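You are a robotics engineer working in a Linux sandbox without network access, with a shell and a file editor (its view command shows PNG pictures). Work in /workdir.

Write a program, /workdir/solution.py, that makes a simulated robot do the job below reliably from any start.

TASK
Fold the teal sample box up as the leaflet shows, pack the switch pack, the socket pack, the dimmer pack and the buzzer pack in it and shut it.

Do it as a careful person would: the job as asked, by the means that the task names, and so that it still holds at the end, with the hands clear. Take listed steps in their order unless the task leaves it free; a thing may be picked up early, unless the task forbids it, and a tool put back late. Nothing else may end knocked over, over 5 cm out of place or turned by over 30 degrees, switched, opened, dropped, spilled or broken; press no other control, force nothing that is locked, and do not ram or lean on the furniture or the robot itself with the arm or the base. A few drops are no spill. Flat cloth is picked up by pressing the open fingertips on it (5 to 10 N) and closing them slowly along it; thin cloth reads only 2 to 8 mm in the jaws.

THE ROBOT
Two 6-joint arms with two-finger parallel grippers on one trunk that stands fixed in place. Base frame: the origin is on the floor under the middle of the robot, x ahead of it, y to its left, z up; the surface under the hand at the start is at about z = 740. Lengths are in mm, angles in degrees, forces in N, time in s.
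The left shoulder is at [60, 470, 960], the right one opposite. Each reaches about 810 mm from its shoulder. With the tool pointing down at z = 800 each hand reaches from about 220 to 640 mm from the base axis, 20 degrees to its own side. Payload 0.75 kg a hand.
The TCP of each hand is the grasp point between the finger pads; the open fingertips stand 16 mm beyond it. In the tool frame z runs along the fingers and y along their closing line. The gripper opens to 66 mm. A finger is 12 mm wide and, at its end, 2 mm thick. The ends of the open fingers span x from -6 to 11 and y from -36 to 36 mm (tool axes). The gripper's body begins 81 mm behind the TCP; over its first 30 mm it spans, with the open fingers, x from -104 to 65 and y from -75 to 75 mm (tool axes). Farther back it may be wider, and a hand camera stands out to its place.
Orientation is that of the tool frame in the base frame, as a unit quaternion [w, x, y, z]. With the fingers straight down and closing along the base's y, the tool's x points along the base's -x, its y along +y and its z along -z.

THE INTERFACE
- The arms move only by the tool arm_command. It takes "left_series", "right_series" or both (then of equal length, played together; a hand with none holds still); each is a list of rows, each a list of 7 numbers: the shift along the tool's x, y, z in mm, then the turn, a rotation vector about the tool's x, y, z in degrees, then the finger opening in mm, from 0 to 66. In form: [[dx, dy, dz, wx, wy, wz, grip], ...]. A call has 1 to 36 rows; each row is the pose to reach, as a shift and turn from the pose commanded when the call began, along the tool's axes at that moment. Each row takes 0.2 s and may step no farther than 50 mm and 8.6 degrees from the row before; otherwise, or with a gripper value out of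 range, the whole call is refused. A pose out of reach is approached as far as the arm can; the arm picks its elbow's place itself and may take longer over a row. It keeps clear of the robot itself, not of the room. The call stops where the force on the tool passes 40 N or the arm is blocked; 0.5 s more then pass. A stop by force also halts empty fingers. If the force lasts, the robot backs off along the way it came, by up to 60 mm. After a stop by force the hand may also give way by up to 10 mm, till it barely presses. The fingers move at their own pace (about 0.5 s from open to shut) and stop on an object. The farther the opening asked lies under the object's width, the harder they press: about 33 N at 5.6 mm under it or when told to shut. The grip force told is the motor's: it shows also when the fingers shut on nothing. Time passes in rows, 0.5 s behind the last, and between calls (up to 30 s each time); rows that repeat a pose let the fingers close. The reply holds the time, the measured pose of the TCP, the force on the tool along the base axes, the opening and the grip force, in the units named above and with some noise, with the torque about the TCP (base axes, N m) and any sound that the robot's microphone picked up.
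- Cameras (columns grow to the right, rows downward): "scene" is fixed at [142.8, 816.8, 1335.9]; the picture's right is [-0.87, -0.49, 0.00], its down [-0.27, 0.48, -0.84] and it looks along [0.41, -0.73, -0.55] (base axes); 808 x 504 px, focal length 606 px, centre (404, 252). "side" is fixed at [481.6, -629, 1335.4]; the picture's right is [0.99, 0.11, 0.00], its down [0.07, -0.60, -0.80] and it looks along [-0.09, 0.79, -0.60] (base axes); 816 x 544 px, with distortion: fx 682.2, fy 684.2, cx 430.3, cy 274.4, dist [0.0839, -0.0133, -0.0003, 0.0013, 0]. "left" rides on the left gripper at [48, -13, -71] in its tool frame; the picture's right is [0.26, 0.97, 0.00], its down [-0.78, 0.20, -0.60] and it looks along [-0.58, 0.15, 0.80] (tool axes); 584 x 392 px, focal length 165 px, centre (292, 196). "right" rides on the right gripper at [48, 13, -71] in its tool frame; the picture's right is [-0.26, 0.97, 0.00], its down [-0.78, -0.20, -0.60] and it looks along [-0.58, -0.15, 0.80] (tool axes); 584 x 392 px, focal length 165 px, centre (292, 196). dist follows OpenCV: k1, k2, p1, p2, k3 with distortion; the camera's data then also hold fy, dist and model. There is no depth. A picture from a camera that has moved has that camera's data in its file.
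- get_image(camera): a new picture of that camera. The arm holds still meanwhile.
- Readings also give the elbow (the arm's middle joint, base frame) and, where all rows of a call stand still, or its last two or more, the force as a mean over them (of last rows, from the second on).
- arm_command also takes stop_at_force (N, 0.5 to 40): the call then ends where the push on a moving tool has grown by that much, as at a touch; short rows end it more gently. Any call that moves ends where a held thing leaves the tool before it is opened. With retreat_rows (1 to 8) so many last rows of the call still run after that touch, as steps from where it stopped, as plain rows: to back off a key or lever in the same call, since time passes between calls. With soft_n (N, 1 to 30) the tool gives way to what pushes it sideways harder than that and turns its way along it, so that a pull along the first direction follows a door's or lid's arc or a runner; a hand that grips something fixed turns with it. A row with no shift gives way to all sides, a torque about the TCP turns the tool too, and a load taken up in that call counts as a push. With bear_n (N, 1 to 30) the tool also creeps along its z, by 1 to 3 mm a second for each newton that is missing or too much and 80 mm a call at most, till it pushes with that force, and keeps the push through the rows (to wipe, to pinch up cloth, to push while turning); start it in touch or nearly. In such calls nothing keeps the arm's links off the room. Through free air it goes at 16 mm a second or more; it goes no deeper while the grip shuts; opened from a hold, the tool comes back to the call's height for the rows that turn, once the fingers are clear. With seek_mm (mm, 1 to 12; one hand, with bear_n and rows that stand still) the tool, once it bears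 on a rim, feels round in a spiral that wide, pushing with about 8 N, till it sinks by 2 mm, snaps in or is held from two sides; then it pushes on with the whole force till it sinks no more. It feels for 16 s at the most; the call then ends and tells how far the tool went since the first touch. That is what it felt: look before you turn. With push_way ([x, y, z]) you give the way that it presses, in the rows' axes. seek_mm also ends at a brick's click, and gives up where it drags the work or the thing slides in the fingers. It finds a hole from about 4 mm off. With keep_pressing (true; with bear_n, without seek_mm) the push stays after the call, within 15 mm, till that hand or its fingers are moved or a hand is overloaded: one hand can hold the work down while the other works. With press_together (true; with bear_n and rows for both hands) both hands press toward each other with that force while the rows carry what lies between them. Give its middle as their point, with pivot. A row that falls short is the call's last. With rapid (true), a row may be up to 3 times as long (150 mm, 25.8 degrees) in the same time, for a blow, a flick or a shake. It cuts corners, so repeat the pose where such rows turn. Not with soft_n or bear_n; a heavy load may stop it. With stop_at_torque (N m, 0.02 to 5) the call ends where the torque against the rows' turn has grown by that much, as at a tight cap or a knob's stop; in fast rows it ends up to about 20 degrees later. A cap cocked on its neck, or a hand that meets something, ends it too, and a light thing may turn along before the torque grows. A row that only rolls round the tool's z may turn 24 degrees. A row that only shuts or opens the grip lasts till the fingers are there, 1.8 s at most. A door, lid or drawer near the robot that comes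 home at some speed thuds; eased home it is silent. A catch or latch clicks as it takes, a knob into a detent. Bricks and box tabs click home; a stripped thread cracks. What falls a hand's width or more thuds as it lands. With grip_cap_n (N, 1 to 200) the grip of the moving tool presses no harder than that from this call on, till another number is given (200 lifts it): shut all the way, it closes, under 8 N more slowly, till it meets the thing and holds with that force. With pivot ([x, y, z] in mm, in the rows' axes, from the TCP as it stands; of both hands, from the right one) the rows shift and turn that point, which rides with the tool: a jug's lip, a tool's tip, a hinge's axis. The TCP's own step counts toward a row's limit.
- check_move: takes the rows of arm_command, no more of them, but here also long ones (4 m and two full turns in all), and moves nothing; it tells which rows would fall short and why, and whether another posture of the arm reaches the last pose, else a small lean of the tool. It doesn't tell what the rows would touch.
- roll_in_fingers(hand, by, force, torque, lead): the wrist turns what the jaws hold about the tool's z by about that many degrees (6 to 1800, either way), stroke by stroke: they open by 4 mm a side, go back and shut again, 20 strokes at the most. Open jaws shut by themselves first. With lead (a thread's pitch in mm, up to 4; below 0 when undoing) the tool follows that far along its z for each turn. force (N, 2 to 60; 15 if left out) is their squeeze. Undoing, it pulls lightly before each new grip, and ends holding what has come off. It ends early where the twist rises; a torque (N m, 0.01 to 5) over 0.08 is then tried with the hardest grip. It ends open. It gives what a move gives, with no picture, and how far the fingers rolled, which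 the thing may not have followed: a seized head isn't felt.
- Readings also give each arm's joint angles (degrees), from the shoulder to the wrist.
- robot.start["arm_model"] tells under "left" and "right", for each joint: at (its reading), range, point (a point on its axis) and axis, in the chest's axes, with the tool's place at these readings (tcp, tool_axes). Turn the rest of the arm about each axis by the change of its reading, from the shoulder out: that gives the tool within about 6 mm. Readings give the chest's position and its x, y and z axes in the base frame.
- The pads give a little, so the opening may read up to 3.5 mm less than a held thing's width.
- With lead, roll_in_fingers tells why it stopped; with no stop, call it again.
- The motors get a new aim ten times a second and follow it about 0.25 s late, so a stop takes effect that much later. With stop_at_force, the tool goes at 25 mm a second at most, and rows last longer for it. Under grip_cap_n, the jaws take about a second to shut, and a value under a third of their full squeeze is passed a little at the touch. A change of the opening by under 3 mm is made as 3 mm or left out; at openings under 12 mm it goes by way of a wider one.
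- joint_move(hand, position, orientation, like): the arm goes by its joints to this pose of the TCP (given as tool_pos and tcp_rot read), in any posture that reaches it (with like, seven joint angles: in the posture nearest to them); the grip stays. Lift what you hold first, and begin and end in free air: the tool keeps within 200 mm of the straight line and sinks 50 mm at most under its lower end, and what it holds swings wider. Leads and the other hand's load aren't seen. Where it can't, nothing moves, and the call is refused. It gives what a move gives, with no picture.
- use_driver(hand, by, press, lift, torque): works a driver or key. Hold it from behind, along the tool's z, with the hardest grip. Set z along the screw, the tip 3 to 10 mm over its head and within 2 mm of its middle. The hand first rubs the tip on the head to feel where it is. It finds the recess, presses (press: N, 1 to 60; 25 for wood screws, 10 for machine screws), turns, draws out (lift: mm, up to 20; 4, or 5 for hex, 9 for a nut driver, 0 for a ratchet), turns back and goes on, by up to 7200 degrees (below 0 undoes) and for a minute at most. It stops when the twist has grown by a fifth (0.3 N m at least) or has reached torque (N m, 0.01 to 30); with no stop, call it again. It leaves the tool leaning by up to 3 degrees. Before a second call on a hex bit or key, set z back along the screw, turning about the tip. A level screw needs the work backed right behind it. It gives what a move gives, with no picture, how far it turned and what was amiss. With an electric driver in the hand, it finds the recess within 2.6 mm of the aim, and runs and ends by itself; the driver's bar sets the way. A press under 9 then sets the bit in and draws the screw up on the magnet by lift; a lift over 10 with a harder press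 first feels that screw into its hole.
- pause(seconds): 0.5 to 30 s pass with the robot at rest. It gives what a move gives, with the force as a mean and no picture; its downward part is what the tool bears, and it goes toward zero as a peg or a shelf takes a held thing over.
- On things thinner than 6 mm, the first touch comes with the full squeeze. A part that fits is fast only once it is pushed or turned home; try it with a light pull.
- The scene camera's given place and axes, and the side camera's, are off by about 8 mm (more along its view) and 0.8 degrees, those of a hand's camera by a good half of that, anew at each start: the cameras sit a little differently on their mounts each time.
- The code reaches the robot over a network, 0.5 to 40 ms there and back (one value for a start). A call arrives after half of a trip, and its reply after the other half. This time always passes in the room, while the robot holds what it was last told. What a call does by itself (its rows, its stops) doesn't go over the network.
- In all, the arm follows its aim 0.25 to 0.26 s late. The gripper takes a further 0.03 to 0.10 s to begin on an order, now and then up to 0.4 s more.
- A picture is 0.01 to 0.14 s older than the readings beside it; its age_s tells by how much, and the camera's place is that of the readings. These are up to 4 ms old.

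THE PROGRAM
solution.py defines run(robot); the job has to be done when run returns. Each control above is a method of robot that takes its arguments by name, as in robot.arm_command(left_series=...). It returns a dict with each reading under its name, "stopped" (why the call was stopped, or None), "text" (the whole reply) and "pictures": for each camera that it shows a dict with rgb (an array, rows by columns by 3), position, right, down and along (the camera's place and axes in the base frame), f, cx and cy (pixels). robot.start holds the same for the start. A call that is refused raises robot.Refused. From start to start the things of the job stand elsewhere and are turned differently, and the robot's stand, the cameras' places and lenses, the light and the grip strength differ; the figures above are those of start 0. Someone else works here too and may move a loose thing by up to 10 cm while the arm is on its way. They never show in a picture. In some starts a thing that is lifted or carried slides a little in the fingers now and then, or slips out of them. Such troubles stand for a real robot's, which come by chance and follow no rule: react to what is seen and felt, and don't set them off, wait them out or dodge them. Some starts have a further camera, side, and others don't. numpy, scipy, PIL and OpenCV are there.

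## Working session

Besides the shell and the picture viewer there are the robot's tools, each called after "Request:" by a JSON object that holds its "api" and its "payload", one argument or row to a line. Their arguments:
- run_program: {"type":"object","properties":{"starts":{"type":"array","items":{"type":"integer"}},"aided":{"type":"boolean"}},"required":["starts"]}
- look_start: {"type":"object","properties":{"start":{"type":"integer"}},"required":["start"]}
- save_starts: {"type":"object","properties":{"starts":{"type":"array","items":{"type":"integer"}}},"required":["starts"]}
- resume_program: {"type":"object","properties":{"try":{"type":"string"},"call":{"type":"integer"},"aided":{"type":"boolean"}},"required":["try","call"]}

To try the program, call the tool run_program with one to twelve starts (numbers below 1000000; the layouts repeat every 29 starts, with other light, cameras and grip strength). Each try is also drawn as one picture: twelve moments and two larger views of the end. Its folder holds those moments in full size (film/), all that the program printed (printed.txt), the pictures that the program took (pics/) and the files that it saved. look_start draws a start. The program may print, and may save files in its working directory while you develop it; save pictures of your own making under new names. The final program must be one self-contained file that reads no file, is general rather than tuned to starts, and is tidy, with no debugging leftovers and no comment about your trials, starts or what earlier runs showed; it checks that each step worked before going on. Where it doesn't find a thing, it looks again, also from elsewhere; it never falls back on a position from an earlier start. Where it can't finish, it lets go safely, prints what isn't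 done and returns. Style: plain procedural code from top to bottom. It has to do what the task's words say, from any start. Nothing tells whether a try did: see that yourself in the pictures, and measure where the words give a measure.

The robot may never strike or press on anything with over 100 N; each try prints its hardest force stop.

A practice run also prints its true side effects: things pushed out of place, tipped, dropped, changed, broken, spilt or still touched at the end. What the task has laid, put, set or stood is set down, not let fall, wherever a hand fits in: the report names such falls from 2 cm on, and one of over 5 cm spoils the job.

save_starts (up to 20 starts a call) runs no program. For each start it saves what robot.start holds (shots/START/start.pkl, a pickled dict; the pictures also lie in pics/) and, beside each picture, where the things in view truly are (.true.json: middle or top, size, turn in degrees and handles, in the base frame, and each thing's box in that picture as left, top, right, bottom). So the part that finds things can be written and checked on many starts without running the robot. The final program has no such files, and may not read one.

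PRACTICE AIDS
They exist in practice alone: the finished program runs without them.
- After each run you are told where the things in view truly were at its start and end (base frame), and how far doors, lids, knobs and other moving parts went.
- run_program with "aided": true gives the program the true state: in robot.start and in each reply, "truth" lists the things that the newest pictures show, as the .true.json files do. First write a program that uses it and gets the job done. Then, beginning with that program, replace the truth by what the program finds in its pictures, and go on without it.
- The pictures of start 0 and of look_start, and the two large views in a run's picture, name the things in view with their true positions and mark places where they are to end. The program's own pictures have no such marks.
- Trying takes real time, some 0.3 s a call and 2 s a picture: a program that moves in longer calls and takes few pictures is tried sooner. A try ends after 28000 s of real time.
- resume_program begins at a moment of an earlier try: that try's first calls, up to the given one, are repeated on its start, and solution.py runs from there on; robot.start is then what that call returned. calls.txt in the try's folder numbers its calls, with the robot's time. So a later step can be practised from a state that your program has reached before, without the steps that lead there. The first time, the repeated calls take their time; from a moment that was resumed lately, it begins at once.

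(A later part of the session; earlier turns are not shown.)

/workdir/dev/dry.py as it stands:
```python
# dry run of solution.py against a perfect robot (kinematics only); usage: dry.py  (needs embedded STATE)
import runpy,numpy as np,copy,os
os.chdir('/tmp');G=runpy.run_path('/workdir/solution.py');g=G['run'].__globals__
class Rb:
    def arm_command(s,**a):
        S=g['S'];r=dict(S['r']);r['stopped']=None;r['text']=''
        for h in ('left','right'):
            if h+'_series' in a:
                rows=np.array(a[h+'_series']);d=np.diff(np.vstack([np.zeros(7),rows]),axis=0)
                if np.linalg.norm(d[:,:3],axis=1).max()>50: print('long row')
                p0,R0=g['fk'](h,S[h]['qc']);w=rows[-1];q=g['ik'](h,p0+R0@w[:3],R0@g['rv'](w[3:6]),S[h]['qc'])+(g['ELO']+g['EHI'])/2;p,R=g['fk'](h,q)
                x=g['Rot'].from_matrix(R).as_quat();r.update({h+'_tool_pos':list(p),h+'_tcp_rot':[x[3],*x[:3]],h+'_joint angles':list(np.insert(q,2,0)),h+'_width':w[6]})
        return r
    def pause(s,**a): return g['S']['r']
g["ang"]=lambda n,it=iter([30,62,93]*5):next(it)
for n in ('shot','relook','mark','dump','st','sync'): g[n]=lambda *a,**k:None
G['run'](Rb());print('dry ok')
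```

```bash
cd /workdir/src; sed -n 370,700p g_skill.py
```

```text
def squeeze_shut(hand, way, push):
    """Squeeze the inner wall to the front wall till its tabs stand over their slots. Whether they do."""
    for height in (28, 23, 18):
        go(hand, [on_box(front_pose(way, -65.5, height, 0))], push=push - 2 * EZ, hold=9, grip_cap_n=200)
        if width(hand) < 9.8:
            return width(hand) > 5
        go(hand, [on_box(front_pose(way, -63.5, height - 5, 0, width(hand) + 4))], push=push - 3 * EZ, hold=2)
    return False


def press_top(hand, top, forces):
    """Press on the top of the rolled wall. False if the fingertips go down beside it."""
    go(hand, [top], step=4, touching=True)
    for force in forces:
        if tip_of(measured(hand))[2] < TABLE + 45 or not go(hand, [top], push=-force * EZ, hold=1):
            break
    return tip_of(measured(hand))[2] > TABLE + 45


def seat_tabs(hand, way):
    """While one hand holds the rolled wall together, the other presses on its top till the tabs click home."""
    other, helper = OTHER[hand], best_way("seat", S["box"], (), -3, (hand, way))
    if helper is None:
        return
    go(hand, [measured(hand)[:2] + (0,)], push=-11 * EZ, grip_cap_n=15)
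    let_up()
    S["holding"] = hand, way
    S["angles"].update(ROLLED, **{"wall top": 60, "inner wall": 120})
    travel(other, on_box(seat_pose(helper[4], 30)))
    for aside in (0, -4, 4, -8, 8):
        aside += unplaced(tip_of(measured(hand)), S["box"])[1] + 66
        above, top = (on_box(seat_pose(helper[4], height, aside)) for height in (8, -3))
        go(other, [above])
        settle(other, 1.2)
        on_top = press_top(other, top, (7, 14, 21))
        if on_top:
            held = measured(hand)[:2]
            for force in (10, 6):
                go(hand, [held + (0,)], hold=3, touching=True, grip_cap_n=force)
            go(hand, [held + (opening,) for opening in (12, 12, 12, 16, 16)], touching=True)
            go(other, [top], push=-20 * EZ, hold=2)
        go(other, [shifted(above, 3 * EZ)])
        if on_top or S["clicks"]:
            break
    go(other, [shifted(above, 30 * EZ), shifted(above, 30 * EZ - 50 * above[1][:, 2])])
    if free_path(other, REST[other])[1] > -8:
        rest(other)
    S["holding"] = None


def roll_front():
    """Stand the front wall up, roll the inner wall over the ears and seat its tabs."""
    for _ in range(9):
        if S["angles"]["front wall"] < 8:
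            fold_panel("inner wall")
        hand, way, helper = plan_for("roll")
        make_way(hand, press_pose(helper))
        if not hold_down(OTHER[hand], helper, lambda height: press_pose(helper, height), 16):
            continue
        if not come_to(hand, lift_pose(way, -168, 85)):
            continue
        if S["angles"]["front wall"] < 25:
            lift_front(hand, way)
            see_box(hand, {"front wall": 8}, [{"front wall": angle} for angle in (0, 28, 44)])
            continue
        S["clicks"] = 0
        push = roll_over(hand, way)
        if push is not None and squeeze_shut(hand, way, push):
            seat_tabs(hand, way)
        p, R, _ = measured(hand)
        go(hand, [(p, R, S[hand]["opening"])], touching=True)
        go(hand, [(p + height * EZ, R, 56) for height in (0, 0, 0, 0, 0, 40, 75)])
        if S["clicks"]:
            S["angles"].update(ROLLED)
        see_box(hand, guesses=[ROLLED] + [{**dict.fromkeys(SIDES, 81), **dict(zip(FRONT, angles))} for angles in (
            (52, 32, 70), (50, 10, 58), (15, 5, 65)) if not S["clicks"]])
        if S["clicks"] and S["angles"]["front wall"] > 80:
            S["angles"].update(ROLLED)
            S.update(locked=tuple(ROLLED), pinches=3)
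            S["shunned"].update(way for way in choices(EARS[0])[1][0] if way[0][1] < 100)
            return
    raise GiveUp("the front wall's tabs do not click home")


def press_tabs(hand, way, aside=0):
    """Press the front wall's tabs home with one hand. Whether it bore on the wall's top."""
    rest(OTHER[hand])
    if not come_to(hand, seat_pose(way, 40)):
        return False
    go(hand, [on_box(seat_pose(way, 8, aside))])
    settle(hand, 1.2)
    pressed = press_top(hand, on_box(seat_pose(way, -3, aside)), (7, 14, 20, 25))
    go(hand, [on_box(seat_pose(way, height, aside)) for height in (10, 50)])
    S["pinches"] *= not pressed
    return pressed


def mind_tabs():
    """Each pinch on the front wall eases its tabs: after a few, press them home if a hand can where the box is."""
    way = S["locked"] and S["pinches"] >= 3 and S["angles"]["floor"] < 5 and best_way("press", S["box"], S["packs"])
    if way:
        press_tabs(*way[2:4])


def press_tabs_home():
    """Press the front wall's tabs home, or roll the wall again if it has opened."""
    for aside in (0, 0, -4, 4):
        hand, way, _ = plan_for("press")
        if press_tabs(hand, way, aside):
            return
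    S["locked"] = ()
    see_box(hand, guesses=[{}, SPRUNG])
    if S["angles"]["front wall"] < 80:
        roll_front()


def tip_tray(step, angles):
    """Take the tray by its front wall, and tip it about the back wall's crease through these angles."""
    for _ in range(4):
        mind_tabs()
        hand, way, _ = plan_for(step)
        if not come_to(hand, tip_up_pose(way, S["angles"]["floor"], 34, 70)):
            continue
        start = S["angles"]["floor"]
        S["pinches"] += 1
        go(hand, [on_box(tip_up_pose(way, start, 34, 50))])
        held = pinch(hand, tip_up_pose(way, start, 34), 11, 200)
        if held:
            for end in angles:
                arc = np.linspace(start, end, int(abs(end - start) / 4) + 2)[1:]
                go(hand, [on_box(shifted(tip_up_pose(way, a), -3 * EZ * (end > start))) for a in arc], touching=True)
                start = end
        go(hand, [on_box(tip_up_pose(way, start, 34, height)) for height in (0, 0, 0, 45, 75)])
        back = max(S["angles"]["back wall"], 33 * held)
        see_box(hand, guesses=[{"floor": 0, "back wall": back - less} for less in (0, 10 * held)] + [
            {"floor": a, "back wall": a} for a in (26, 34, 42) if start > 0])
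        if held:
            return
    raise GiveUp("the tray cannot be tipped")


def fold_back_wall():
    """Crease the back wall by tipping the tray up, and leave the tray tipped so that the lid lies on the table."""
    see_box(min(HANDS, key=at_rest), dict.fromkeys(EARS[2:], 8))
    for name in EARS[2:]:
        if S["angles"][name] < 81:
            fold_ear(name)
    make_room(["tip up", *LID_PARTS, "tip down"], 5)
    tip_tray("tip up", (96, 38 if roomy_steps(LID_PARTS, S["box"], ENOUGH)[0] else 0))
    if S["angles"]["back wall"] < 20:
        raise GiveUp("the back wall does not stay up")


def lay_lid(name):
    """Have the tray tipped so that the lid lies on the table, at a spot where a hand reaches this part of the lid."""
    for _ in range(3):
        if not roomy_steps([name], S["box"], ENOUGH)[0]:
            if S["angles"]["floor"] > 5:
                tip_tray("tip down", (0,))
            make_room(["tip down", *LID_PARTS[LID_PARTS.index(name):]], 2)
        if is_raised(name):
            tip_tray("tip down", (42,))
        if not is_raised(name):
            break
        fold_back_wall()


def fold_lid_parts():
    """Fold the wings and the flap, and set the tray down again."""
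    for name in LID_PARTS:
        lay_lid(name)
        fold_panel(name)
    if S["angles"]["floor"] > 5:
        tip_tray("tip down", (0,))
    press_tabs_home()


# ---------------------------------------------------------------- packing and shutting

def next_move(name):
    """The (hand, grip, goal) that takes a pack into the box, or else to a spot from where that can be done."""
    places = free_places()
    if not len(places):
        raise GiveUp(f"the box has no room left for the {name}")
    reach = {hand: grip_scores(hand, BOX_GRIPS, places, name) > 0 for hand in HANDS}
    move = not is_tipped(name) and best_carry(name, places, BOX_GRIPS, 4 * sum(reach[hand].any(1) for hand in HANDS))
    if move:
        return move
    spots = free_spots(name)
    onward = np.max([np.where(reach[hand].any(0), grip_scores(hand, BOX_GRIPS, spots, name), -99).max(1)
                     for hand in HANDS], 0)
    good = (onward > 14) | is_tipped(name) | is_inside(S["packs"][name])
    return best_carry(name, spots[good], grips_for(name), -onward[good].clip(0))


def open_the_way(name):
    """Give a hand room to take a pack, and slide the box to where that hand reaches into it."""
    for hand in HANDS:
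        if pick_scores(hand, grips_for(name), name).max() > 0:
            make_room(["pack by the " + hand])
            return
    spot = S["packs"][name]
    near = [other for other in S["packs"] if other != name and norm((S["packs"][other] - spot)[:2]) < 130]
    if not (near and put_aside(near[0], placed(grid((-60, 60), (-60, 60), [15]), spot))) and not is_inside(spot):
        move = drag_move(name)
        if move:
            drag(name, *move)


def pack_in(name):
    """Put a pack in the box, and see that it lies flat in its place. One that has fallen is taken up again."""
    if not S["packed"]:
        make_room(["pack", "lid"], 2)
    for attempt in range(12):
        move = next_move(name)
        done = move and carry(name, *move)
        spot, (size, floor) = S["packs"][name], stance_of(name)
        in_place = done and size is PACK and norm((spot - move[2])[:2]) < 9
        if is_inside(spot) and floor + size[2] < 46 and (in_place or not move or attempt > 6):
            S["packed"][name] = on_floor(S["packs"].pop(name))
            return
        if not move:
            open_the_way(name)
    raise GiveUp(f"the {name} cannot be brought into the box")


def swing_start():
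    """The angles of the back wall and the lid, and the place on the lid, at which its swing begins."""
    back, lid = S["angles"]["back wall"] - 9, np.clip(S["angles"]["lid"] - 5, 0, 45)
    return back, lid, 110 if lid < 15 else max(22, (42 - 50 * sin(back)) / sin(back + lid))


def get_behind_lid(hand, way, helper):
    """Set the other hand before the box, so that it cannot slide, and this one behind the lid."""
    behind = shifted(lid_pose(way, *swing_start()), [0, 40, 0])
    make_way(hand, guide_pose(helper, -75, 35))
    if not come_to(OTHER[hand], guide_pose(helper, -85, 110)):
        return False
    go(OTHER[hand], [on_box(guide_pose(helper, y, z)) for y, z in ((-85, 110), (-82, 35), (-75, 35))])
    S["holding"] = OTHER[hand], helper
    if not come_to(hand, shifted(behind, 95 * EZ)):
        return False
    go(hand, [on_box(behind)])
    return True


def swing_lid(hand, way):
    """Stand the back wall up and swing the lid over. Whether the rear finger gets down behind the back wall."""
    back, lid, along = swing_start()
    rising = [(angle, lid, along) for angle in np.linspace(back, 90, 12)]
    go(hand, [on_box(lid_pose(way, *row)) for row in (*rising, *np.linspace(rising[-1], (90, 55, 58), 11))],
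       touching=True)
    go(hand, [on_box(corner_pose(way, 36, 6))], hold=1, touching=True)
    S["holding"] = None
    return tip_of(measured(hand), way[0])[2] < TABLE + 49


def tuck_flap(hand, way, helper):
    """Bring the lid down from its back corner, while the other hand guides the flap in behind the front wall."""
    other = OTHER[hand]
    go(other, [on_box(guide_pose(helper, *point)) for point in ((-90, 45), (-120, 85), (-115, 125))])
    go(hand, [on_box(corner_pose(way, 37))], touching=True)
    go(other, [on_box(guide_pose(helper, -96, 115))])
    settle(other, 2)
    go(other, [on_box(guide_pose(helper, -48, 82))], step=10, touching=True)
    for tilt, point in ((33, (-50, 73)), (30, (-52, 66)), (27, (-54, 63))):
        go(other, [on_box(guide_pose(helper, *point))], touching=True)
        go(hand, [on_box(corner_pose(way, tilt))], touching=True)
    go(other, [on_box(guide_pose(helper, *point)) for point in ((-100, 75), (-130, 110))])
    go(hand, [on_box(corner_pose(way, 13))], hold=2, touching=True)
    press_lid(hand, way, 14, 66)


def press_lid(hand, way, y, opening):
    """Press the lid home with the front fingertip, and come off it gently."""
    go(hand, [on_box(lid_hand(way, y, 52.5, 4, opening, -1))], push=-1.5 * EZ, hold=2, step=5)
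    go(hand, [on_box(lid_hand(way, y + 2, z, 4, opening, -1)) for z in (53, 54.5, 56, 58, 61, 65, 70, 80)
              for _ in range(2)], touching=True)


def is_shut(hand, way):
    """Look at the lid from behind, where the least gap shows."""
    travel(hand, on_box(shifted(corner_pose(way, 37), [0, 90, 60])))
    known, locked = S["angles"], S["locked"]
    S.update(angles={**known, **SHUT}, locked=[name for name in NAMES if name != "lid"])
    fit = track_box(look(hand), S["box"], {"lid": 6})
    S.update(angles=known, locked=locked)
    return fit is not None and fit["share"] > 0.58 and fit["angles"]["lid"] > 85


def shut_lid():
    """Shut the lid, and press it down again till it is seen to stay."""
    for _ in range(7):
        hand, way, helper = plan_for("lid")
        y = next((y for y in (-30, -15, 0) if stroke_room(
            hand, stacked(lid_hand(way, y, z, 4, 0, -1) for z in (53, 120)), S["box"], ()) > ROOMY), 14)
        if S["angles"]["back wall"] + S["angles"]["lid"] >= 160:
            if not come_to(hand, lid_hand(way, y, 120, 4, 0, -1)):
                continue
        elif not get_behind_lid(hand, way, helper):
            continue
        elif swing_lid(hand, way):
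            tuck_flap(hand, way, helper)
            S["angles"].update(SHUT)
        else:
            go(hand, [shifted(wanted(hand), rot(2, S["box"][2]) @ [0, 60, up]) for up in (60, 180)])
        if S["angles"]["back wall"] + S["angles"]["lid"] >= 160:
            go(hand, [on_box(lid_hand(way, y, 85, 4, 0, -1))], hold=2)
            settle(hand, 1.5)
            press_lid(hand, way, y, 0)
            if is_shut(hand, way):
                return
        see_box(hand, {"lid": 6}, [SHUT] + [{"back wall": back, "lid": lid, "flap": flap} for back, lid, flap in (
            (87, 72, 98), (72, 55, 60), (52, 52, 60), (33, 10, 60), (14, 60, 60))], higher=110)
    raise GiveUp("the lid does not stay shut")
```

```bash
cd /workdir/src; grep -n "def pack_grips" -A 50 c_model.py | head -90; grep -n "def seat_pose" -A 12 c_model.py; grep -n "^RADII\|^TIP\|^PACK\b\|^PACK \|^PACK,\|^HAND\|^STANCES" *.py; grep -n "def hand_balls" -B8 -A 28 a_base.py; cat exp_diag.py exp_drag.py mk.py ed.py
```

```text
236:def pack_grips(turns, leans, size=PACK):
237-    """The grips (turn, lean, width) on a pack that stands with this size."""
238-    return [(turn, lean, size[round(turn / 90) % 2]) for turn in turns for lean in leans]
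239-
240-
241-def squared(way, tipped=False):
242-    """The grip on a pack once the jaws have turned it square; a tipped pack is leant over till it would lie down."""
243-    return 90 * round(way[0] / 90), way[1] - 52 * np.sign(way[1]) * (tipped and way[2] > PACK[2]), way[2]
244-
245-
246-def pack_width(way):
247-    return way[2] + abs(way[0] - squared(way)[0]) * 0.6
248-
249-
250-def pack_pose(way, height=0, spare=12):
251-    """A grip on a pack, in the pack's frame; turn 0 and 180 take it by its length."""
252-    turn, lean, _ = way
253-    R = rot(2, turn + 90) @ rot(1, lean) @ DOWN
254-    point = (height + 12) * EZ + 8 * sin(lean) * (rot(2, turn + 90) @ -EX)
255-    return aim(point, R[:, 2], R[:, 1], pack_width(way) + spare)
188:def seat_pose(way, height, aside=0):
189-    """Shut fingertips across the top of the rolled front wall."""
190-    roll, x, sway, lean = way
191-    R = rot(1, sway) @ rot(0, -lean)
192-    return aim(np.array([x, aside - 63, 55.5 + height]), -R[:, 2], roll * R[:, 0], 0)
193-
194-
195-def tip_up_pose(way, angle, opening=0, height=0):
196-    """A pinch on the front wall while the tray is tipped up about the back wall's crease."""
197-    p, R, _ = front_pose(way, -65.5, 16 + height, 0)
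198-    at, turn = PANELS["floor"][1], rot(0, -angle)
199-    return at + turn @ (p - at), turn @ R, opening
200-
a_base.py:123:HANDS = ("left", "right")
a_base.py:130:TIP = np.array([3.8, 0, 16])  # the middle of the fingertips' edge in the tool frame
a_base.py:136:RADII = np.r_[FINGER[:, 3], FINGER[:, 3], BODY[:, 3], [31] * 5]
c_model.py:5:PACK = np.array([54.0, 42, 30])
c_model.py:11:STANCES = [(PACK, CARD), (ON_SIDE, CARD), (ON_END, CARD), (PACK, 17), (PACK, 33), (ON_SIDE, 33), (PACK, 52)]
d_see.py:3:HAND_VIEW = Rotation.from_matrix(np.array([[.2563, .9666, 0], [-.7759, .2057, -.5964], [-.5765, .1528, .8027]]).T)
172-
173-
174-def jacobian(hand, q, at=np.zeros(3)):
175-    p, R = forward(hand, q)
176-    p1, R1 = forward(hand, q + 0.01 * np.eye(6))
177-    return np.c_[p1 + R1 @ at - p - R @ at, log_rot(R1 @ R.T)].T / 0.01
178-
179-
180:def hand_balls(p, R, opening):
181-    """The middles of the balls that cover a hand, for any array of poses."""
182-    finger = FINGER[:, :3] + np.asarray(opening)[..., None, None] / 2 * EY
183-    body = np.broadcast_to(BODY[:, :3], finger.shape[:-2] + (len(BODY), 3))
184-    return p[..., None, :] + np.concatenate([finger, finger * [1, -1, 1], body], -2) @ np.swapaxes(R, -1, -2)
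185-
186-
187-def arm_balls(hand, p, R, opening):
188-    """The same with the forearm."""
189-    wrist, elbow = (p - WRIST * R[..., 2])[..., None, :], inverse(hand, p, R)[2][..., None, :]
190-    return np.concatenate([hand_balls(p, R, opening), wrist + (elbow - wrist) * np.c_[[.15, .3, .5, .75, 1]]], -2)
191-
192-
193-def ball_gap(a, b):
194-    """The least gap between two hands, each given as balls at one or more poses."""
195-    ra, rb = (np.resize(RADII[:x.shape[-2]], x.size // 3) for x in (a, b))
196-    return (gaps_between(a.reshape(-1, 3), b.reshape(-1, 3)) - ra[:, None] - rb).min()
197-
198-
199-def stacked(poses):
200-    return tuple(np.array(x, float) for x in zip(*poses))
201-
202-
203-def aim(point, z, y, opening, finger=0, squeeze=0):
204-    """The pose with tool axes z and y that has the middle between the fingertips, or finger +1 or -1, at point."""
205-    R = frame(z, np.asarray(y, float))
206-    return point - R @ (TIP + finger * opening / 2 * EY), R, max(opening - squeeze, 0)
207-
208-

def run(robot):
    np.set_printoptions(precision=1,suppress=True,linewidth=200)
    st=robot.start;S.update(robot=robot,reply=st)
    print(st['text'][:900]);print('STOPPED',st['stopped'])
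    for h in HANDS:
        S[h]=dict(offset=np.zeros(6),opening=st[h+'_width'],cargo=np.zeros((0,3)));rest_at(h,joint_reading(st,h))
    a,b=(arm_balls(h,*measured(h)) for h in HANDS)
    g=gaps_between(a,b)-RADII[:,None]-RADII
    for k in np.argsort(g.ravel())[:4]:
        i,j=np.unravel_index(k,g.shape);print(i,j,round(g[i,j],1),a[i],b[j])
    for h in HANDS:
        R=measured(h)[1]
        for d in ([0,0,30],[0,30,0],[0,-30,0],[30,0,0],[-30,0,0],[0,0,-8]):
            r=robot.check_move(**{h+'_series':[[*(np.array(d)@R),0,0,0,float(S[h]['opening'])]]})
            print(h,d,r['text'][:160].replace('\n',' '))
def experiment():
    look_round()
    for n in sorted(S['packs'],key=lambda n:-S['packs'][n][0])[:2]:
      for k in range(2):
        if k==0:
            spot=S['packs'][n];ways=list(itertools.product([(0,0,30.)],range(0,360,20),(62,),(0,90,180,270)));m=None
            for h in HANDS:
                g=spot+60*unit(np.r_[SHOULDER[h][:2]-spot[:2],0]*[1,.3,0])
                sp=np.minimum(*(room_at_pack(h,*placed_pose(stacked(map(press_pose,ways)),e),n) for e in (spot,g)))
                if sp.max()>0 and min(norm((g-o)[:2]) for k2,o in S['packs'].items() if k2!=n)>65: m=h,ways[sp.argmax()],g
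        else: m=drag_move(n)
        log('DRAG',n,S['packs'][n],m)
        if m:
            drag(n,*m);print(n[:3],m[0][0],m[1][1:],'miss',f0(S['packs'][n]-m[2]),end='; ')
# mk.py final | mk.py LAST | mk.py LAST runs(comma) FIRST [state-name [exp.py]]
import sys,glob,pickle
a=sys.argv[1:];src=''.join(open(f).read().rstrip()+'\n\n\n' for f in sorted(glob.glob('/workdir/src/[a-h]_*.py'))).rstrip()+'\n'
if a[:1]!=['final']:
    st=[];first=0
    if len(a)>1:
        first=int(a[2])
        for r in a[1].split(','):
            for d in glob.glob('/workdir/runs/'+r+('' if 'start' in r else '*')):
                for f in glob.glob(f'{d}/state_{a[3] if len(a)>3 else first}.pkl'): b=open(f,'rb').read();st.append(b.hex());print('resume',d.split('/')[-1],pickle.loads(b)[0])
    src+=open('/workdir/src/z_dev.py').read()+(open(a[4]).read() if len(a)>4 else '')+f"CALLS={__import__('os').environ.get('CALLS',9999)}\nFIRST,LAST,STATE={first},{int(a[0]) if a else 99},{st!r}\n"
open('/workdir/solution.py','w').write(src)
def sub(f,a,b,n=1):
    s=open(f).read();assert a in s,(f,a);open(f,'w').write(s.replace(a,b) if n==0 else s.replace(a,b,n))
def cut(f,a,b,new):
    s=open(f).read();i=s.index(a);j=s.index(b,i) if b else len(s);open(f,'w').write(s[:i]+new+s[j:])
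```

```bash
cd /workdir; ls; ls runs 2>/dev/null | tail -5
```

```text
dev
pics
runs
shots
solution.py
src
src_bak_052
src_bak_056
src_bak_057
src_bak_059
src_bak_061
src_bak_063
src_bak_064
src_bak_065
src_bak_067
src_bak_068
src_bak_071
src_bak_075
start0
tmp
078_start1128
078_start1129
078_start1130
079_start1128
080_start1130
```

```bash
cd /workdir/src; python3 mk.py final; cmp ../solution.py ../tmp/final_075.py && echo same; cat ../runs/079_start1128/printed.txt | cut -c1-260 | tail -22; echo; cat ../runs/080_start1130/printed.txt | cut -c1-260 | tail -14; cat z_dev.py | cut -c1-220
```

```text
same
right_elbow: [243.2, -237.0, 1036.0]
left joints allow a turn about the tool's z of: [160.0, -180.0]
chest position: [-0.1, 0.1, 960.0]
chest axes: [[1.0, 0.0, 0.0001], [0.0, 1.0, 0.0], [-0.0001, 0.0, 1.0]]
st
STOPPED None
14 20 15.6 [ 322.5  -15.1 1007.8] [369.9 -76.7 986.6]
14 19 20.4 [ 322.5  -15.1 1007.8] [397.  -42.4 976.2]
14 18 41.1 [ 322.5  -15.1 1007.8] [424.1  -8.  966. ]
14 21 43.3 [ 322.5  -15.1 1007.8] [ 333.8 -122.6 1000.5]
left [0, 0, 30] every row is in reach
left [0, 30, 0] every row is in reach
left [0, -30, 0] left hand would fall short: row 1 (row 1: the arm would meet the other arm; short by 30.0 mm and 0.0 degrees; no clear posture reaches the last pose from here; 
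left [30, 0, 0] left hand would fall short: row 1 (row 1: the arm would meet the other arm; short by 30.0 mm and 0.0 degrees; no clear posture reaches the last pose from here; 
left [-30, 0, 0] every row is in reach
left [0, 0, -8] left hand would fall short: row 1 (row 1: the arm would meet the other arm; short by 8.0 mm and 0.0 degrees; no clear posture reaches the last pose from here; i
right [0, 0, 30] right hand would fall short: row 1 (row 1: the arm would meet the other arm; short by 31.0 mm and 0.0 degrees; no clear posture reaches the last pose from here;
right [0, 30, 0] right hand would fall short: row 1 (row 1: the arm would meet the other arm; short by 29.0 mm and 0.0 degrees; no clear posture reaches the last pose from here;
right [0, -30, 0] every row is in reach
right [30, 0, 0] right hand would fall short: row 1 (row 1: joint 2 at its end (1 is at the shoulder); short by 11.0 mm and 0.0 degrees; no clear posture reaches the last pose f
right [-30, 0, 0] right hand would fall short: row 1 (row 1: the arm would meet the other arm; short by 30.0 mm and 0.0 degrees; no clear posture reaches the last pose from here;
right [0, 0, -8] every row is in reach

4 13 1.9 [330.9 -60.6 853.3] [362.1 -55.7 862.5]
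7 13 16.8 [329.7 -56.2 920.9] [362.1 -55.7 862.5]
left [0, 0, 30] left hand would fall short: row 1 (row 1: the arm would meet the other arm; short by 32.0 mm and 0.0 degrees; no clear posture reaches the last pose from here; 
left [0, 30, 0] every row is in reach
left [0, -30, 0] left hand would fall short: row 1 (row 1: the arm would meet the other arm; short by 30.0 mm and 0.0 degrees; no clear posture reaches the last pose from here; 
left [30, 0, 0] left hand would fall short: row 1 (row 1: the arm would meet the other arm; short by 30.0 mm and 0.0 degrees; no clear posture reaches the last pose from here; 
left [-30, 0, 0] every row is in reach
left [0, 0, -8] every row is in reach
right [0, 0, 30] every row is in reach
right [0, 30, 0] right hand would fall short: row 1 (row 1: the arm would meet the other arm; short by 29.0 mm and 0.0 degrees; no clear posture reaches the last pose from here;
right [0, -30, 0] every row is in reach
right [30, 0, 0] every row is in reach
right [-30, 0, 0] right hand would fall short: row 1 (row 1: the arm would meet the other arm; short by 30.0 mm and 0.0 degrees; no clear posture reaches the last pose from here;
right [0, 0, -8] right hand would fall short: row 1 (row 1: the arm would meet the other arm; short by 8.0 mm and 0.0 degrees; no clear posture reaches the last pose from here; 


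# ======== dev hooks
import sys,pickle,time,traceback
D=dict(n=0,last={},t0=time.process_time(),obs=[])
SHORT={'left side':'LS','right side':'RS','left front ear':'LF','right front ear':'RF','left back ear':'LB','right back ear':'RB','front wall':'FW','wall top':'WT','inner wall':'IW','back wall':'BW','lid':'LID','left win
LOG=open('log.txt','w',buffering=1)
def f0(v): return ' '.join(f'{x:.0f}' for x in v)
def f1(v): return ' '.join(f'{x:.1f}' for x in v)
def tangles():
    T={t['name'].replace('teal sample box','').strip().replace('lid wing','wing').replace('lid flap','flap'):t for t in (D.get('truth') or [])}
    return T,{n:T[n]['now'] for n in SHORT if n in T and 'now' in T[n]}
def tline():
    T,A=tangles();out=[]
    if '' in T:
        b=T[''];k=f"{f0(b['centre'][:2])} y{b['yaw']:.0f} z{b['centre'][2]-740:.0f} t{b['tilt']}"
        if k!=D['last'].get('b'): D['last']['b']=k;out.append(k)
    for n,a in A.items():
        if abs(a-D['last'].get(n,0))>=1: D['last'][n]=a;out.append(f'{SHORT[n]}={a:.0f}')
    for n in PACK_COLOURS:
        if n in T:
            k=f"{f0(T[n]['centre'])} y{T[n]['yaw']:.0f} t{T[n]['tilt']}"
            if k!=D['last'].get(n): D['last'][n]=k;out.append(n[:3]+':'+k)
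    return ' '.join(out)
def log(*a): print(f"{D['n']} t{S.get('reply',{}).get('time_s',0):.0f}",*a,file=LOG)
class Proxy:
    def __init__(s,r): s.r=r;s.start=r.start;s.Refused=r.Refused;D['truth']=r.start.get('truth')
    def __getattr__(s,k):
        def f(**a):
            D['c']=D.get('c',0)+1
            if D['c']>CALLS: raise KeyError('call limit')
            r=getattr(s.r,k)(**a);D['n']+=1;D['truth']=r.get('truth') or D.get('truth');return r
        return f
_go=go
def go(hand,poses,*a,**k):
    ok=_go(hand,poses,*a,**k);fr=sys._getframe(1);r=S['reply'];m=measured(hand)
    log(f"{fr.f_code.co_name}:{fr.f_lineno}",hand[0],'+['+f0(unplaced(tip_of(m,1),S['box']))+'] -['+f0(unplaced(tip_of(m,-1),S['box']))+']',f"e{norm(tip_of(m)-tip_of(wanted(hand))):.1f} w{m[2]:.1f} F{norm(np.array(r[hand
    return ok
_track=track_box
def track_box(view,spot,unsure):
    f=_track(view,spot,unsure);A=tangles()[1]
    D['obs'].append(dict(n=D['n'],view={k:view[k] for k in('camera','rgb','dist','at','f','centre','axes','clear')},spot=spot,unsure=unsure,angles=dict(S['angles']),true=A,tb=tangles()[0].get('')))
    log(' track',view['camera'],f and f"d[{f1(f['spot']-S['box'])}] at {f1(f['spot'])} n{f['count']} s{f['share']:.2f} "+' '.join(f"{SHORT[n]}={f['angles'][n]:.0f}/{A.get(n,-1):.0f}"+(f"~{f['spread'][(9+NAMES.index(n),)*
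    return f
_look=look
def look(c):
    p=c in HANDS and measured(c)[0];v=_look(c)
    if c in HANDS and norm(measured(c)[0]-p)>.5: log(' crept',f1(measured(c)[0]-p))
    return v
def logged(name,show=lambda r:r):
    fn=globals()[name]
    def w(*a,**k):
        t=time.process_time();r=fn(*a,**k);log(' '+name,*[x for x in a if isinstance(x,str)],show(r),f'{time.process_time()-t:.1f}s');return r
    globals()[name]=w
np.set_printoptions(precision=1,suppress=True,linewidth=200)
logged('plan_for');logged('better_spot',lambda r:r and (r[0],[l[-1] for l in r[1]]));logged('best_carry');logged('free_path',lambda r:(len(r[0]),round(r[1],1)))
logged('arm_errors',lambda r:(round(r.cost),np.abs(r.fun).max().round(1),r.x[24:],r.x[:6],r.x[12:18]));logged('fit_blank',lambda f:f and (int(f['count']),round(f['share'],2)));logged('survey',lambda r:(S['packs'],S['leaf
_lfp=look_for_pack
def look_for_pack(name,hand=None):
    r=_lfp(name,hand);t=tangles()[0].get(name);sz,fl=stance_of(name)
    log(' found',name[:3],r,f0(S['packs'][name]),f"h{sz[2]:.0f}+{fl:.0f}",t and f"true {f0(t['centre'])} y{t['yaw']:.0f} t{t['tilt']}",*(['in',f0(on_floor(S['packs'][name]))] if is_inside(S['packs'][name]) else []));retu
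def mark(i): pickle.dump((D['n'],{k:v for k,v in S.items() if k not in('robot','rooms','reply')}|{'reply':{k:v for k,v in S['reply'].items() if k!='pictures'},'rooms':{}}),open(f'state_{i}.pkl','wb'))
def marking(name):
    fn=globals()[name]
    def w(*a,**k):
        D[name]=D.get(name,0)+1;mark(name+str(D[name]));return fn(*a,**k)
    globals()[name]=w
for _n in ('lift_front','roll_over','squeeze_shut','seat_tabs','swing_lid','press_lid'): marking(_n)
def marked(i,text,action):
    def w(*a):
        if i: mark(i)
        log('STEP',i,text);action(*a)
        print(f"{i}:{D['n']}/{S['reply'].get('time_s',0):.0f}s",end=' ')
    return w
STEPS=[(t,marked(i,t,f),a) for i,(t,f,a) in enumerate(STEPS)]
_run=run
def run(robot):
    global STEPS
    STEPS=STEPS[FIRST:LAST+1]
    if STATE:
        D['n'],s=min((pickle.loads(bytes.fromhex(x)) for x in STATE),key=lambda x:sum(norm(np.subtract(x[1]['reply'][h+'_tool_pos'],robot.start[h+'_tool_pos'])) for h in HANDS));S.update({'stance':{},'packed':{}},**s);[S
    if 'experiment' in globals(): STEPS=[('experiment',experiment,())]
    try: _run(Proxy(robot))
    except Exception as e: log(traceback.format_exc());print('CRASH',repr(e)[:100],[(f.name,f.lineno) for f in traceback.extract_tb(e.__traceback__)[-3:]])
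    print(f"cpu {time.process_time()-D['t0']:.0f}",' '.join(f'{SHORT[n]}={a:.0f}' for n,a in tangles()[1].items()))
    for o in D['obs']: o['view']['rgb']=cv2.imencode('.png',o['view']['rgb'])[1];o['view']['clear']=cv2.imencode('.png',o['view']['clear'])[1]
    pickle.dump(D['obs'],open('obs.pkl','wb'))
```

```bash
cd /workdir/src; sed -n 120,171p a_base.py; cat dry.py | cut -c1-220; cat study.py | cut -c1-220
```

```text
# ---------------------------------------------------------------- the arms

HANDS = ("left", "right")
OTHER = {"left": "right", "right": "left"}
SIDE = {"left": 1, "right": -1}
SHOULDER = {hand: np.array([60.0, 470 * SIDE[hand], 960]) for hand in HANDS}
UPPER, CRANK, FORE, WRIST = 300.0, 59.55, 300.0, 199.7
JOINT_LOW = np.array([-175, -104, 2, -175, -105, -175.0])
JOINT_HIGH = np.array([175, 70, 178, 175, 126, 175.0])
TIP = np.array([3.8, 0, 16])  # the middle of the fingertips' edge in the tool frame
DOWN = np.diag([-1.0, 1, -1])
# Balls (x, y, z, radius) that cover one finger and the gripper's body with its cameras, in the tool frame.
FINGER = np.array([[3, 2, 8, 7], [1, 7, -12, 13], [0, 13, -34, 20], [0, 17, -58, 26]], float)
BODY = np.array([[0, y, -90, 23] for y in (-60, -30, 0, 30, 60)] + [
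    [50, 0, -84, 24], [-90, 0, -120, 34], [-55, 0, -125, 27], [-10, 0, -120, 33], [0, 0, -160, 37], [0, 0, -200, 35]])
RADII = np.r_[FINGER[:, 3], FINGER[:, 3], BODY[:, 3], [31] * 5]
CHEST = (200, 835)  # front and top of the trunk's plate


def forward(hand, q):
    """The tool's position and rotation for any array of joint angles."""
    s, q = SIDE[hand], np.moveaxis(q, -1, 0)
    R = rot(2, -s * q[0]) @ rot(1, q[1])
    p = SHOULDER[hand] + R @ [CRANK, 0, UPPER]
    R = R @ rot(1, q[2] - 90)
    p = p + FORE * R[..., 0]
    R = R @ rot(0, -s * q[3]) @ rot(1, q[4]) @ rot(0, -s * q[5])
    return p + WRIST * R[..., 0], R @ rot(1, 90)


def inverse(hand, p, R):
    """Joint angles for any array of tool poses, the wrist's distance from the shoulder, and the elbow's place."""
    s = SIDE[hand]
    d = p - WRIST * R[..., 2] - SHOULDER[hand]
    azimuth, out, stretch = atan(d[..., 1], d[..., 0]), norm(d[..., :2]), norm(d)
    upper = np.hypot(UPPER, CRANK)
    spread = np.arccos(np.clip((upper ** 2 + stretch ** 2 - FORE ** 2) / (2 * upper * stretch), -1, 1))
    rise = atan(d[..., 2], out) + np.degrees(spread)
    lift = 90 - rise - atan(CRANK, UPPER)
    dip = -atan(d[..., 2] - upper * sin(rise), out - upper * cos(rise))
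    M = np.swapaxes(rot(2, azimuth) @ rot(1, dip), -1, -2) @ R @ rot(1, -90)
    q = np.stack([-s * azimuth, lift, dip - lift + 90, -s * atan(M[..., 1, 0], -M[..., 2, 0]),
                  np.degrees(np.arccos(np.clip(M[..., 0, 0], -1, 1))), -s * atan(M[..., 0, 1], M[..., 0, 2])], -1)
    elbow = SHOULDER[hand] + upper * np.stack([cos(rise) * cos(azimuth), cos(rise) * sin(azimuth), sin(rise)], -1)
    return q, stretch, elbow


def least_bend(q):
    """The least bend of the wrist on the way through these postures: an arm cannot pass where it is straight."""
    bend = q[..., 4] * np.exp(1j * np.radians(q[..., 3]))
    return np.abs(np.linspace(bend, np.concatenate([bend[..., 1:], bend[..., -1:]], -1), 17)).min((0, -1))
# kinematic dry run with perfect sight: dry.py layout...
import sys,os,pickle,time
os.chdir('/tmp');sys.path.insert(0,'/workdir/dev');from util import load
exec(open('/workdir/solution.py').read());Ls=pickle.load(open('/workdir/tmp/layouts.pkl','rb'))
class Rb:
    class Refused(Exception): pass
    def arm_command(s,**a):
        r={k:v for k,v in S['reply'].items()};r['stopped']=None;r['text']=''
        for h in HANDS:
            if h+'_series' in a:
                rows=np.array(a[h+'_series']);d=np.diff(np.vstack([np.zeros(7),rows]),axis=0);assert len(rows)<=36 and norm(d[:,:3]).max()<50 and norm(d[:,3:6]).max()<8.6
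                p0,R0=forward(h,S[h]['command']);w=rows[-1];q=sys._getframe(2).f_locals['end']['wanted'];p,R=forward(h,q)
                fr=sys._getframe(4);names=[fr.f_code.co_name,fr.f_back.f_code.co_name]
                least={'carry':fr.f_locals.get('size',0),'pinch':2,'lever':w[6]+4}.get(names[0],0)
                if len(S[h]['cargo']): least=r[h+'_width']
                if names[0]=='seat_tabs': r['text']='heard: click, click'
                r.update({h+'_tool_pos':p,h+'_tcp_rot':np.roll(Rotation.from_matrix(R).as_quat(),1),h+'_joint angles':np.insert(q,2,0),h+'_width':max(w[6],least)});r['time_s']+=.2*len(rows)+.5
        return r
def look(c): D['pics']=D.get('pics',0)+1;return dict(camera=c,at=np.zeros(3))
def see_box(hand,unsure=(),guesses=({},)):
    look(hand)
    for n in unsure: S['angles'][n]=min(S['angles'][n]+8,96)
    if len(guesses)==4: S['angles'].update(guesses[2])
    elif len(guesses)==1: S['angles'].update(guesses[0])
def find_pack(v,name,floor=0): return 0,S['packs'][name]
def calibrate(v):
    for hand,style in itertools.product(HANDS[::-1],LOOKOUTS):
        rest(OTHER[hand]);pose=lookout(hand,placed([0,30,0],S['box']),style)
        if pose: travel(hand,pose)
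        else: print('nolook',end=' ')
def find_box(v,anywhere=False): return b
def survey(v,spot): S.update(packs=dict(P),leaflet=L,edge=E);along=unplaced([[*t[:2],TABLE] for t in [b,*P.values()]],E)[:,1];S["table's span"]=along.min()-45,along.max()+200
_c=carry
def carry(*a): print(f'[{a[0][:2]}{a[1][0]}]',end='');return _c(*a)
_s=slide_box
def slide_box(*a): print('SLIDE',a[1][-1][-1],end=' ');return _s(*a)
marked_steps=STEPS;import builtins
def print(*a,**k):
    if not re.match(r'\d+:\d+/',str(a[0])): builtins.print(*a,**k)
for s in map(int,sys.argv[1:]):
    b,P,L,E=Ls[s];r=Rb();r.start=load(s)[0];S.clear();D.update(n=0,pics=0,t0=time.process_time());print(s,end=' ');run(r);print('  calls',D['n'],'pics',D['pics'],'time',round(S['reply']['time_s']))
# planner over layouts, following the real flow with the moves stubbed
import sys,time,pickle,glob
exec(''.join(open(f).read()+'\n\n' for f in sorted(glob.glob('/workdir/src/[a-h]_*.py'))))
np.set_printoptions(precision=0,suppress=True)
Ls=pickle.load(open('/workdir/tmp/layouts.pkl','rb'))
out=[]
def rest(h): pass
def let_up(): S['holding']=None
def see_box(*a,**k): pass
def at_rest(h): return True
def carry(name,hand,grip,goal):
    S['packs'][name]=np.array(goal)+(0 if is_inside(goal) else rng.normal(size=3)*[3,3,2]);out.append(f'{name[:2]}{hand[0].upper()}'+(str(on_floor(goal)[:2]).replace(' ','') if is_inside(goal) else str(goal[:2])));return
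def slide_box(struck,legs):
    if not all(put_aside(name, swept_by(legs)) for name in struck): return
    S['box']=legs[-1][-1]+rng.normal(size=3)*[4,4,1];out.append(f"->{S['box']}L{len(legs)}")
def do(st,**after):
    h,w,hp=plan_for(st);r=best_way(st,S['box'],S['packs'],-9);r=r[1] if r else -99
    out.append(st.replace('left ','l').replace('right ','r')[:2]+f'{h[0].upper()}{r:.0f}' if r<7 or st in('roll','lid') else '.');S['angles'].update(after)
def fold_panel(n):
    if is_raised(n): tip_tray('tip down',(42,))
    do(n,**{n:60 if n=='flap' else 88})
def fold_ear(n): do(n,**{n:88})
def tip_tray(st,a): do(st,**{"floor":min(a[-1],35),"back wall":35});out.append("T")
def press_tabs_home(): do('press')
if __name__=='__main__':
  for s in map(int,sys.argv[1:] or range(29)):
    rng=np.random.default_rng(s);b,P,L,E=Ls[s%29];sh=rng.normal(size=3)*[6,6,.5];b=b+sh;P={k:v+sh+rng.normal(size=3)*[2,2,1] for k,v in P.items()};E=E+rng.normal(size=3)*[4,4,1];S.update(box=b,packs=dict(P),leaflet=L,edg
    S.update({h:dict(offset=rng.normal(size=6)*[1,.5,.7,2.5,1.2,2]) for h in HANDS})
    along=unplaced([[*thing[:2], TABLE] for thing in [b,*P.values()]],E)[:,1];S["table's span"]=along.min()-45,along.max()+200
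    try:
        fold_sides()
        for n in EARS: fold_ear(n)
        do('inner wall');do('roll',**ROLLED);fold_back_wall();fold_lid_parts()
        for n in PACK_COLOURS: pack_in(n)
        do('lid')
    except GiveUp as e: out.append('!!!'+str(e))
    print(s,*[o for o in out if o[:2] not in('sw','so','di','bu','.','T')],round(time.time()-t),flush=True)
```

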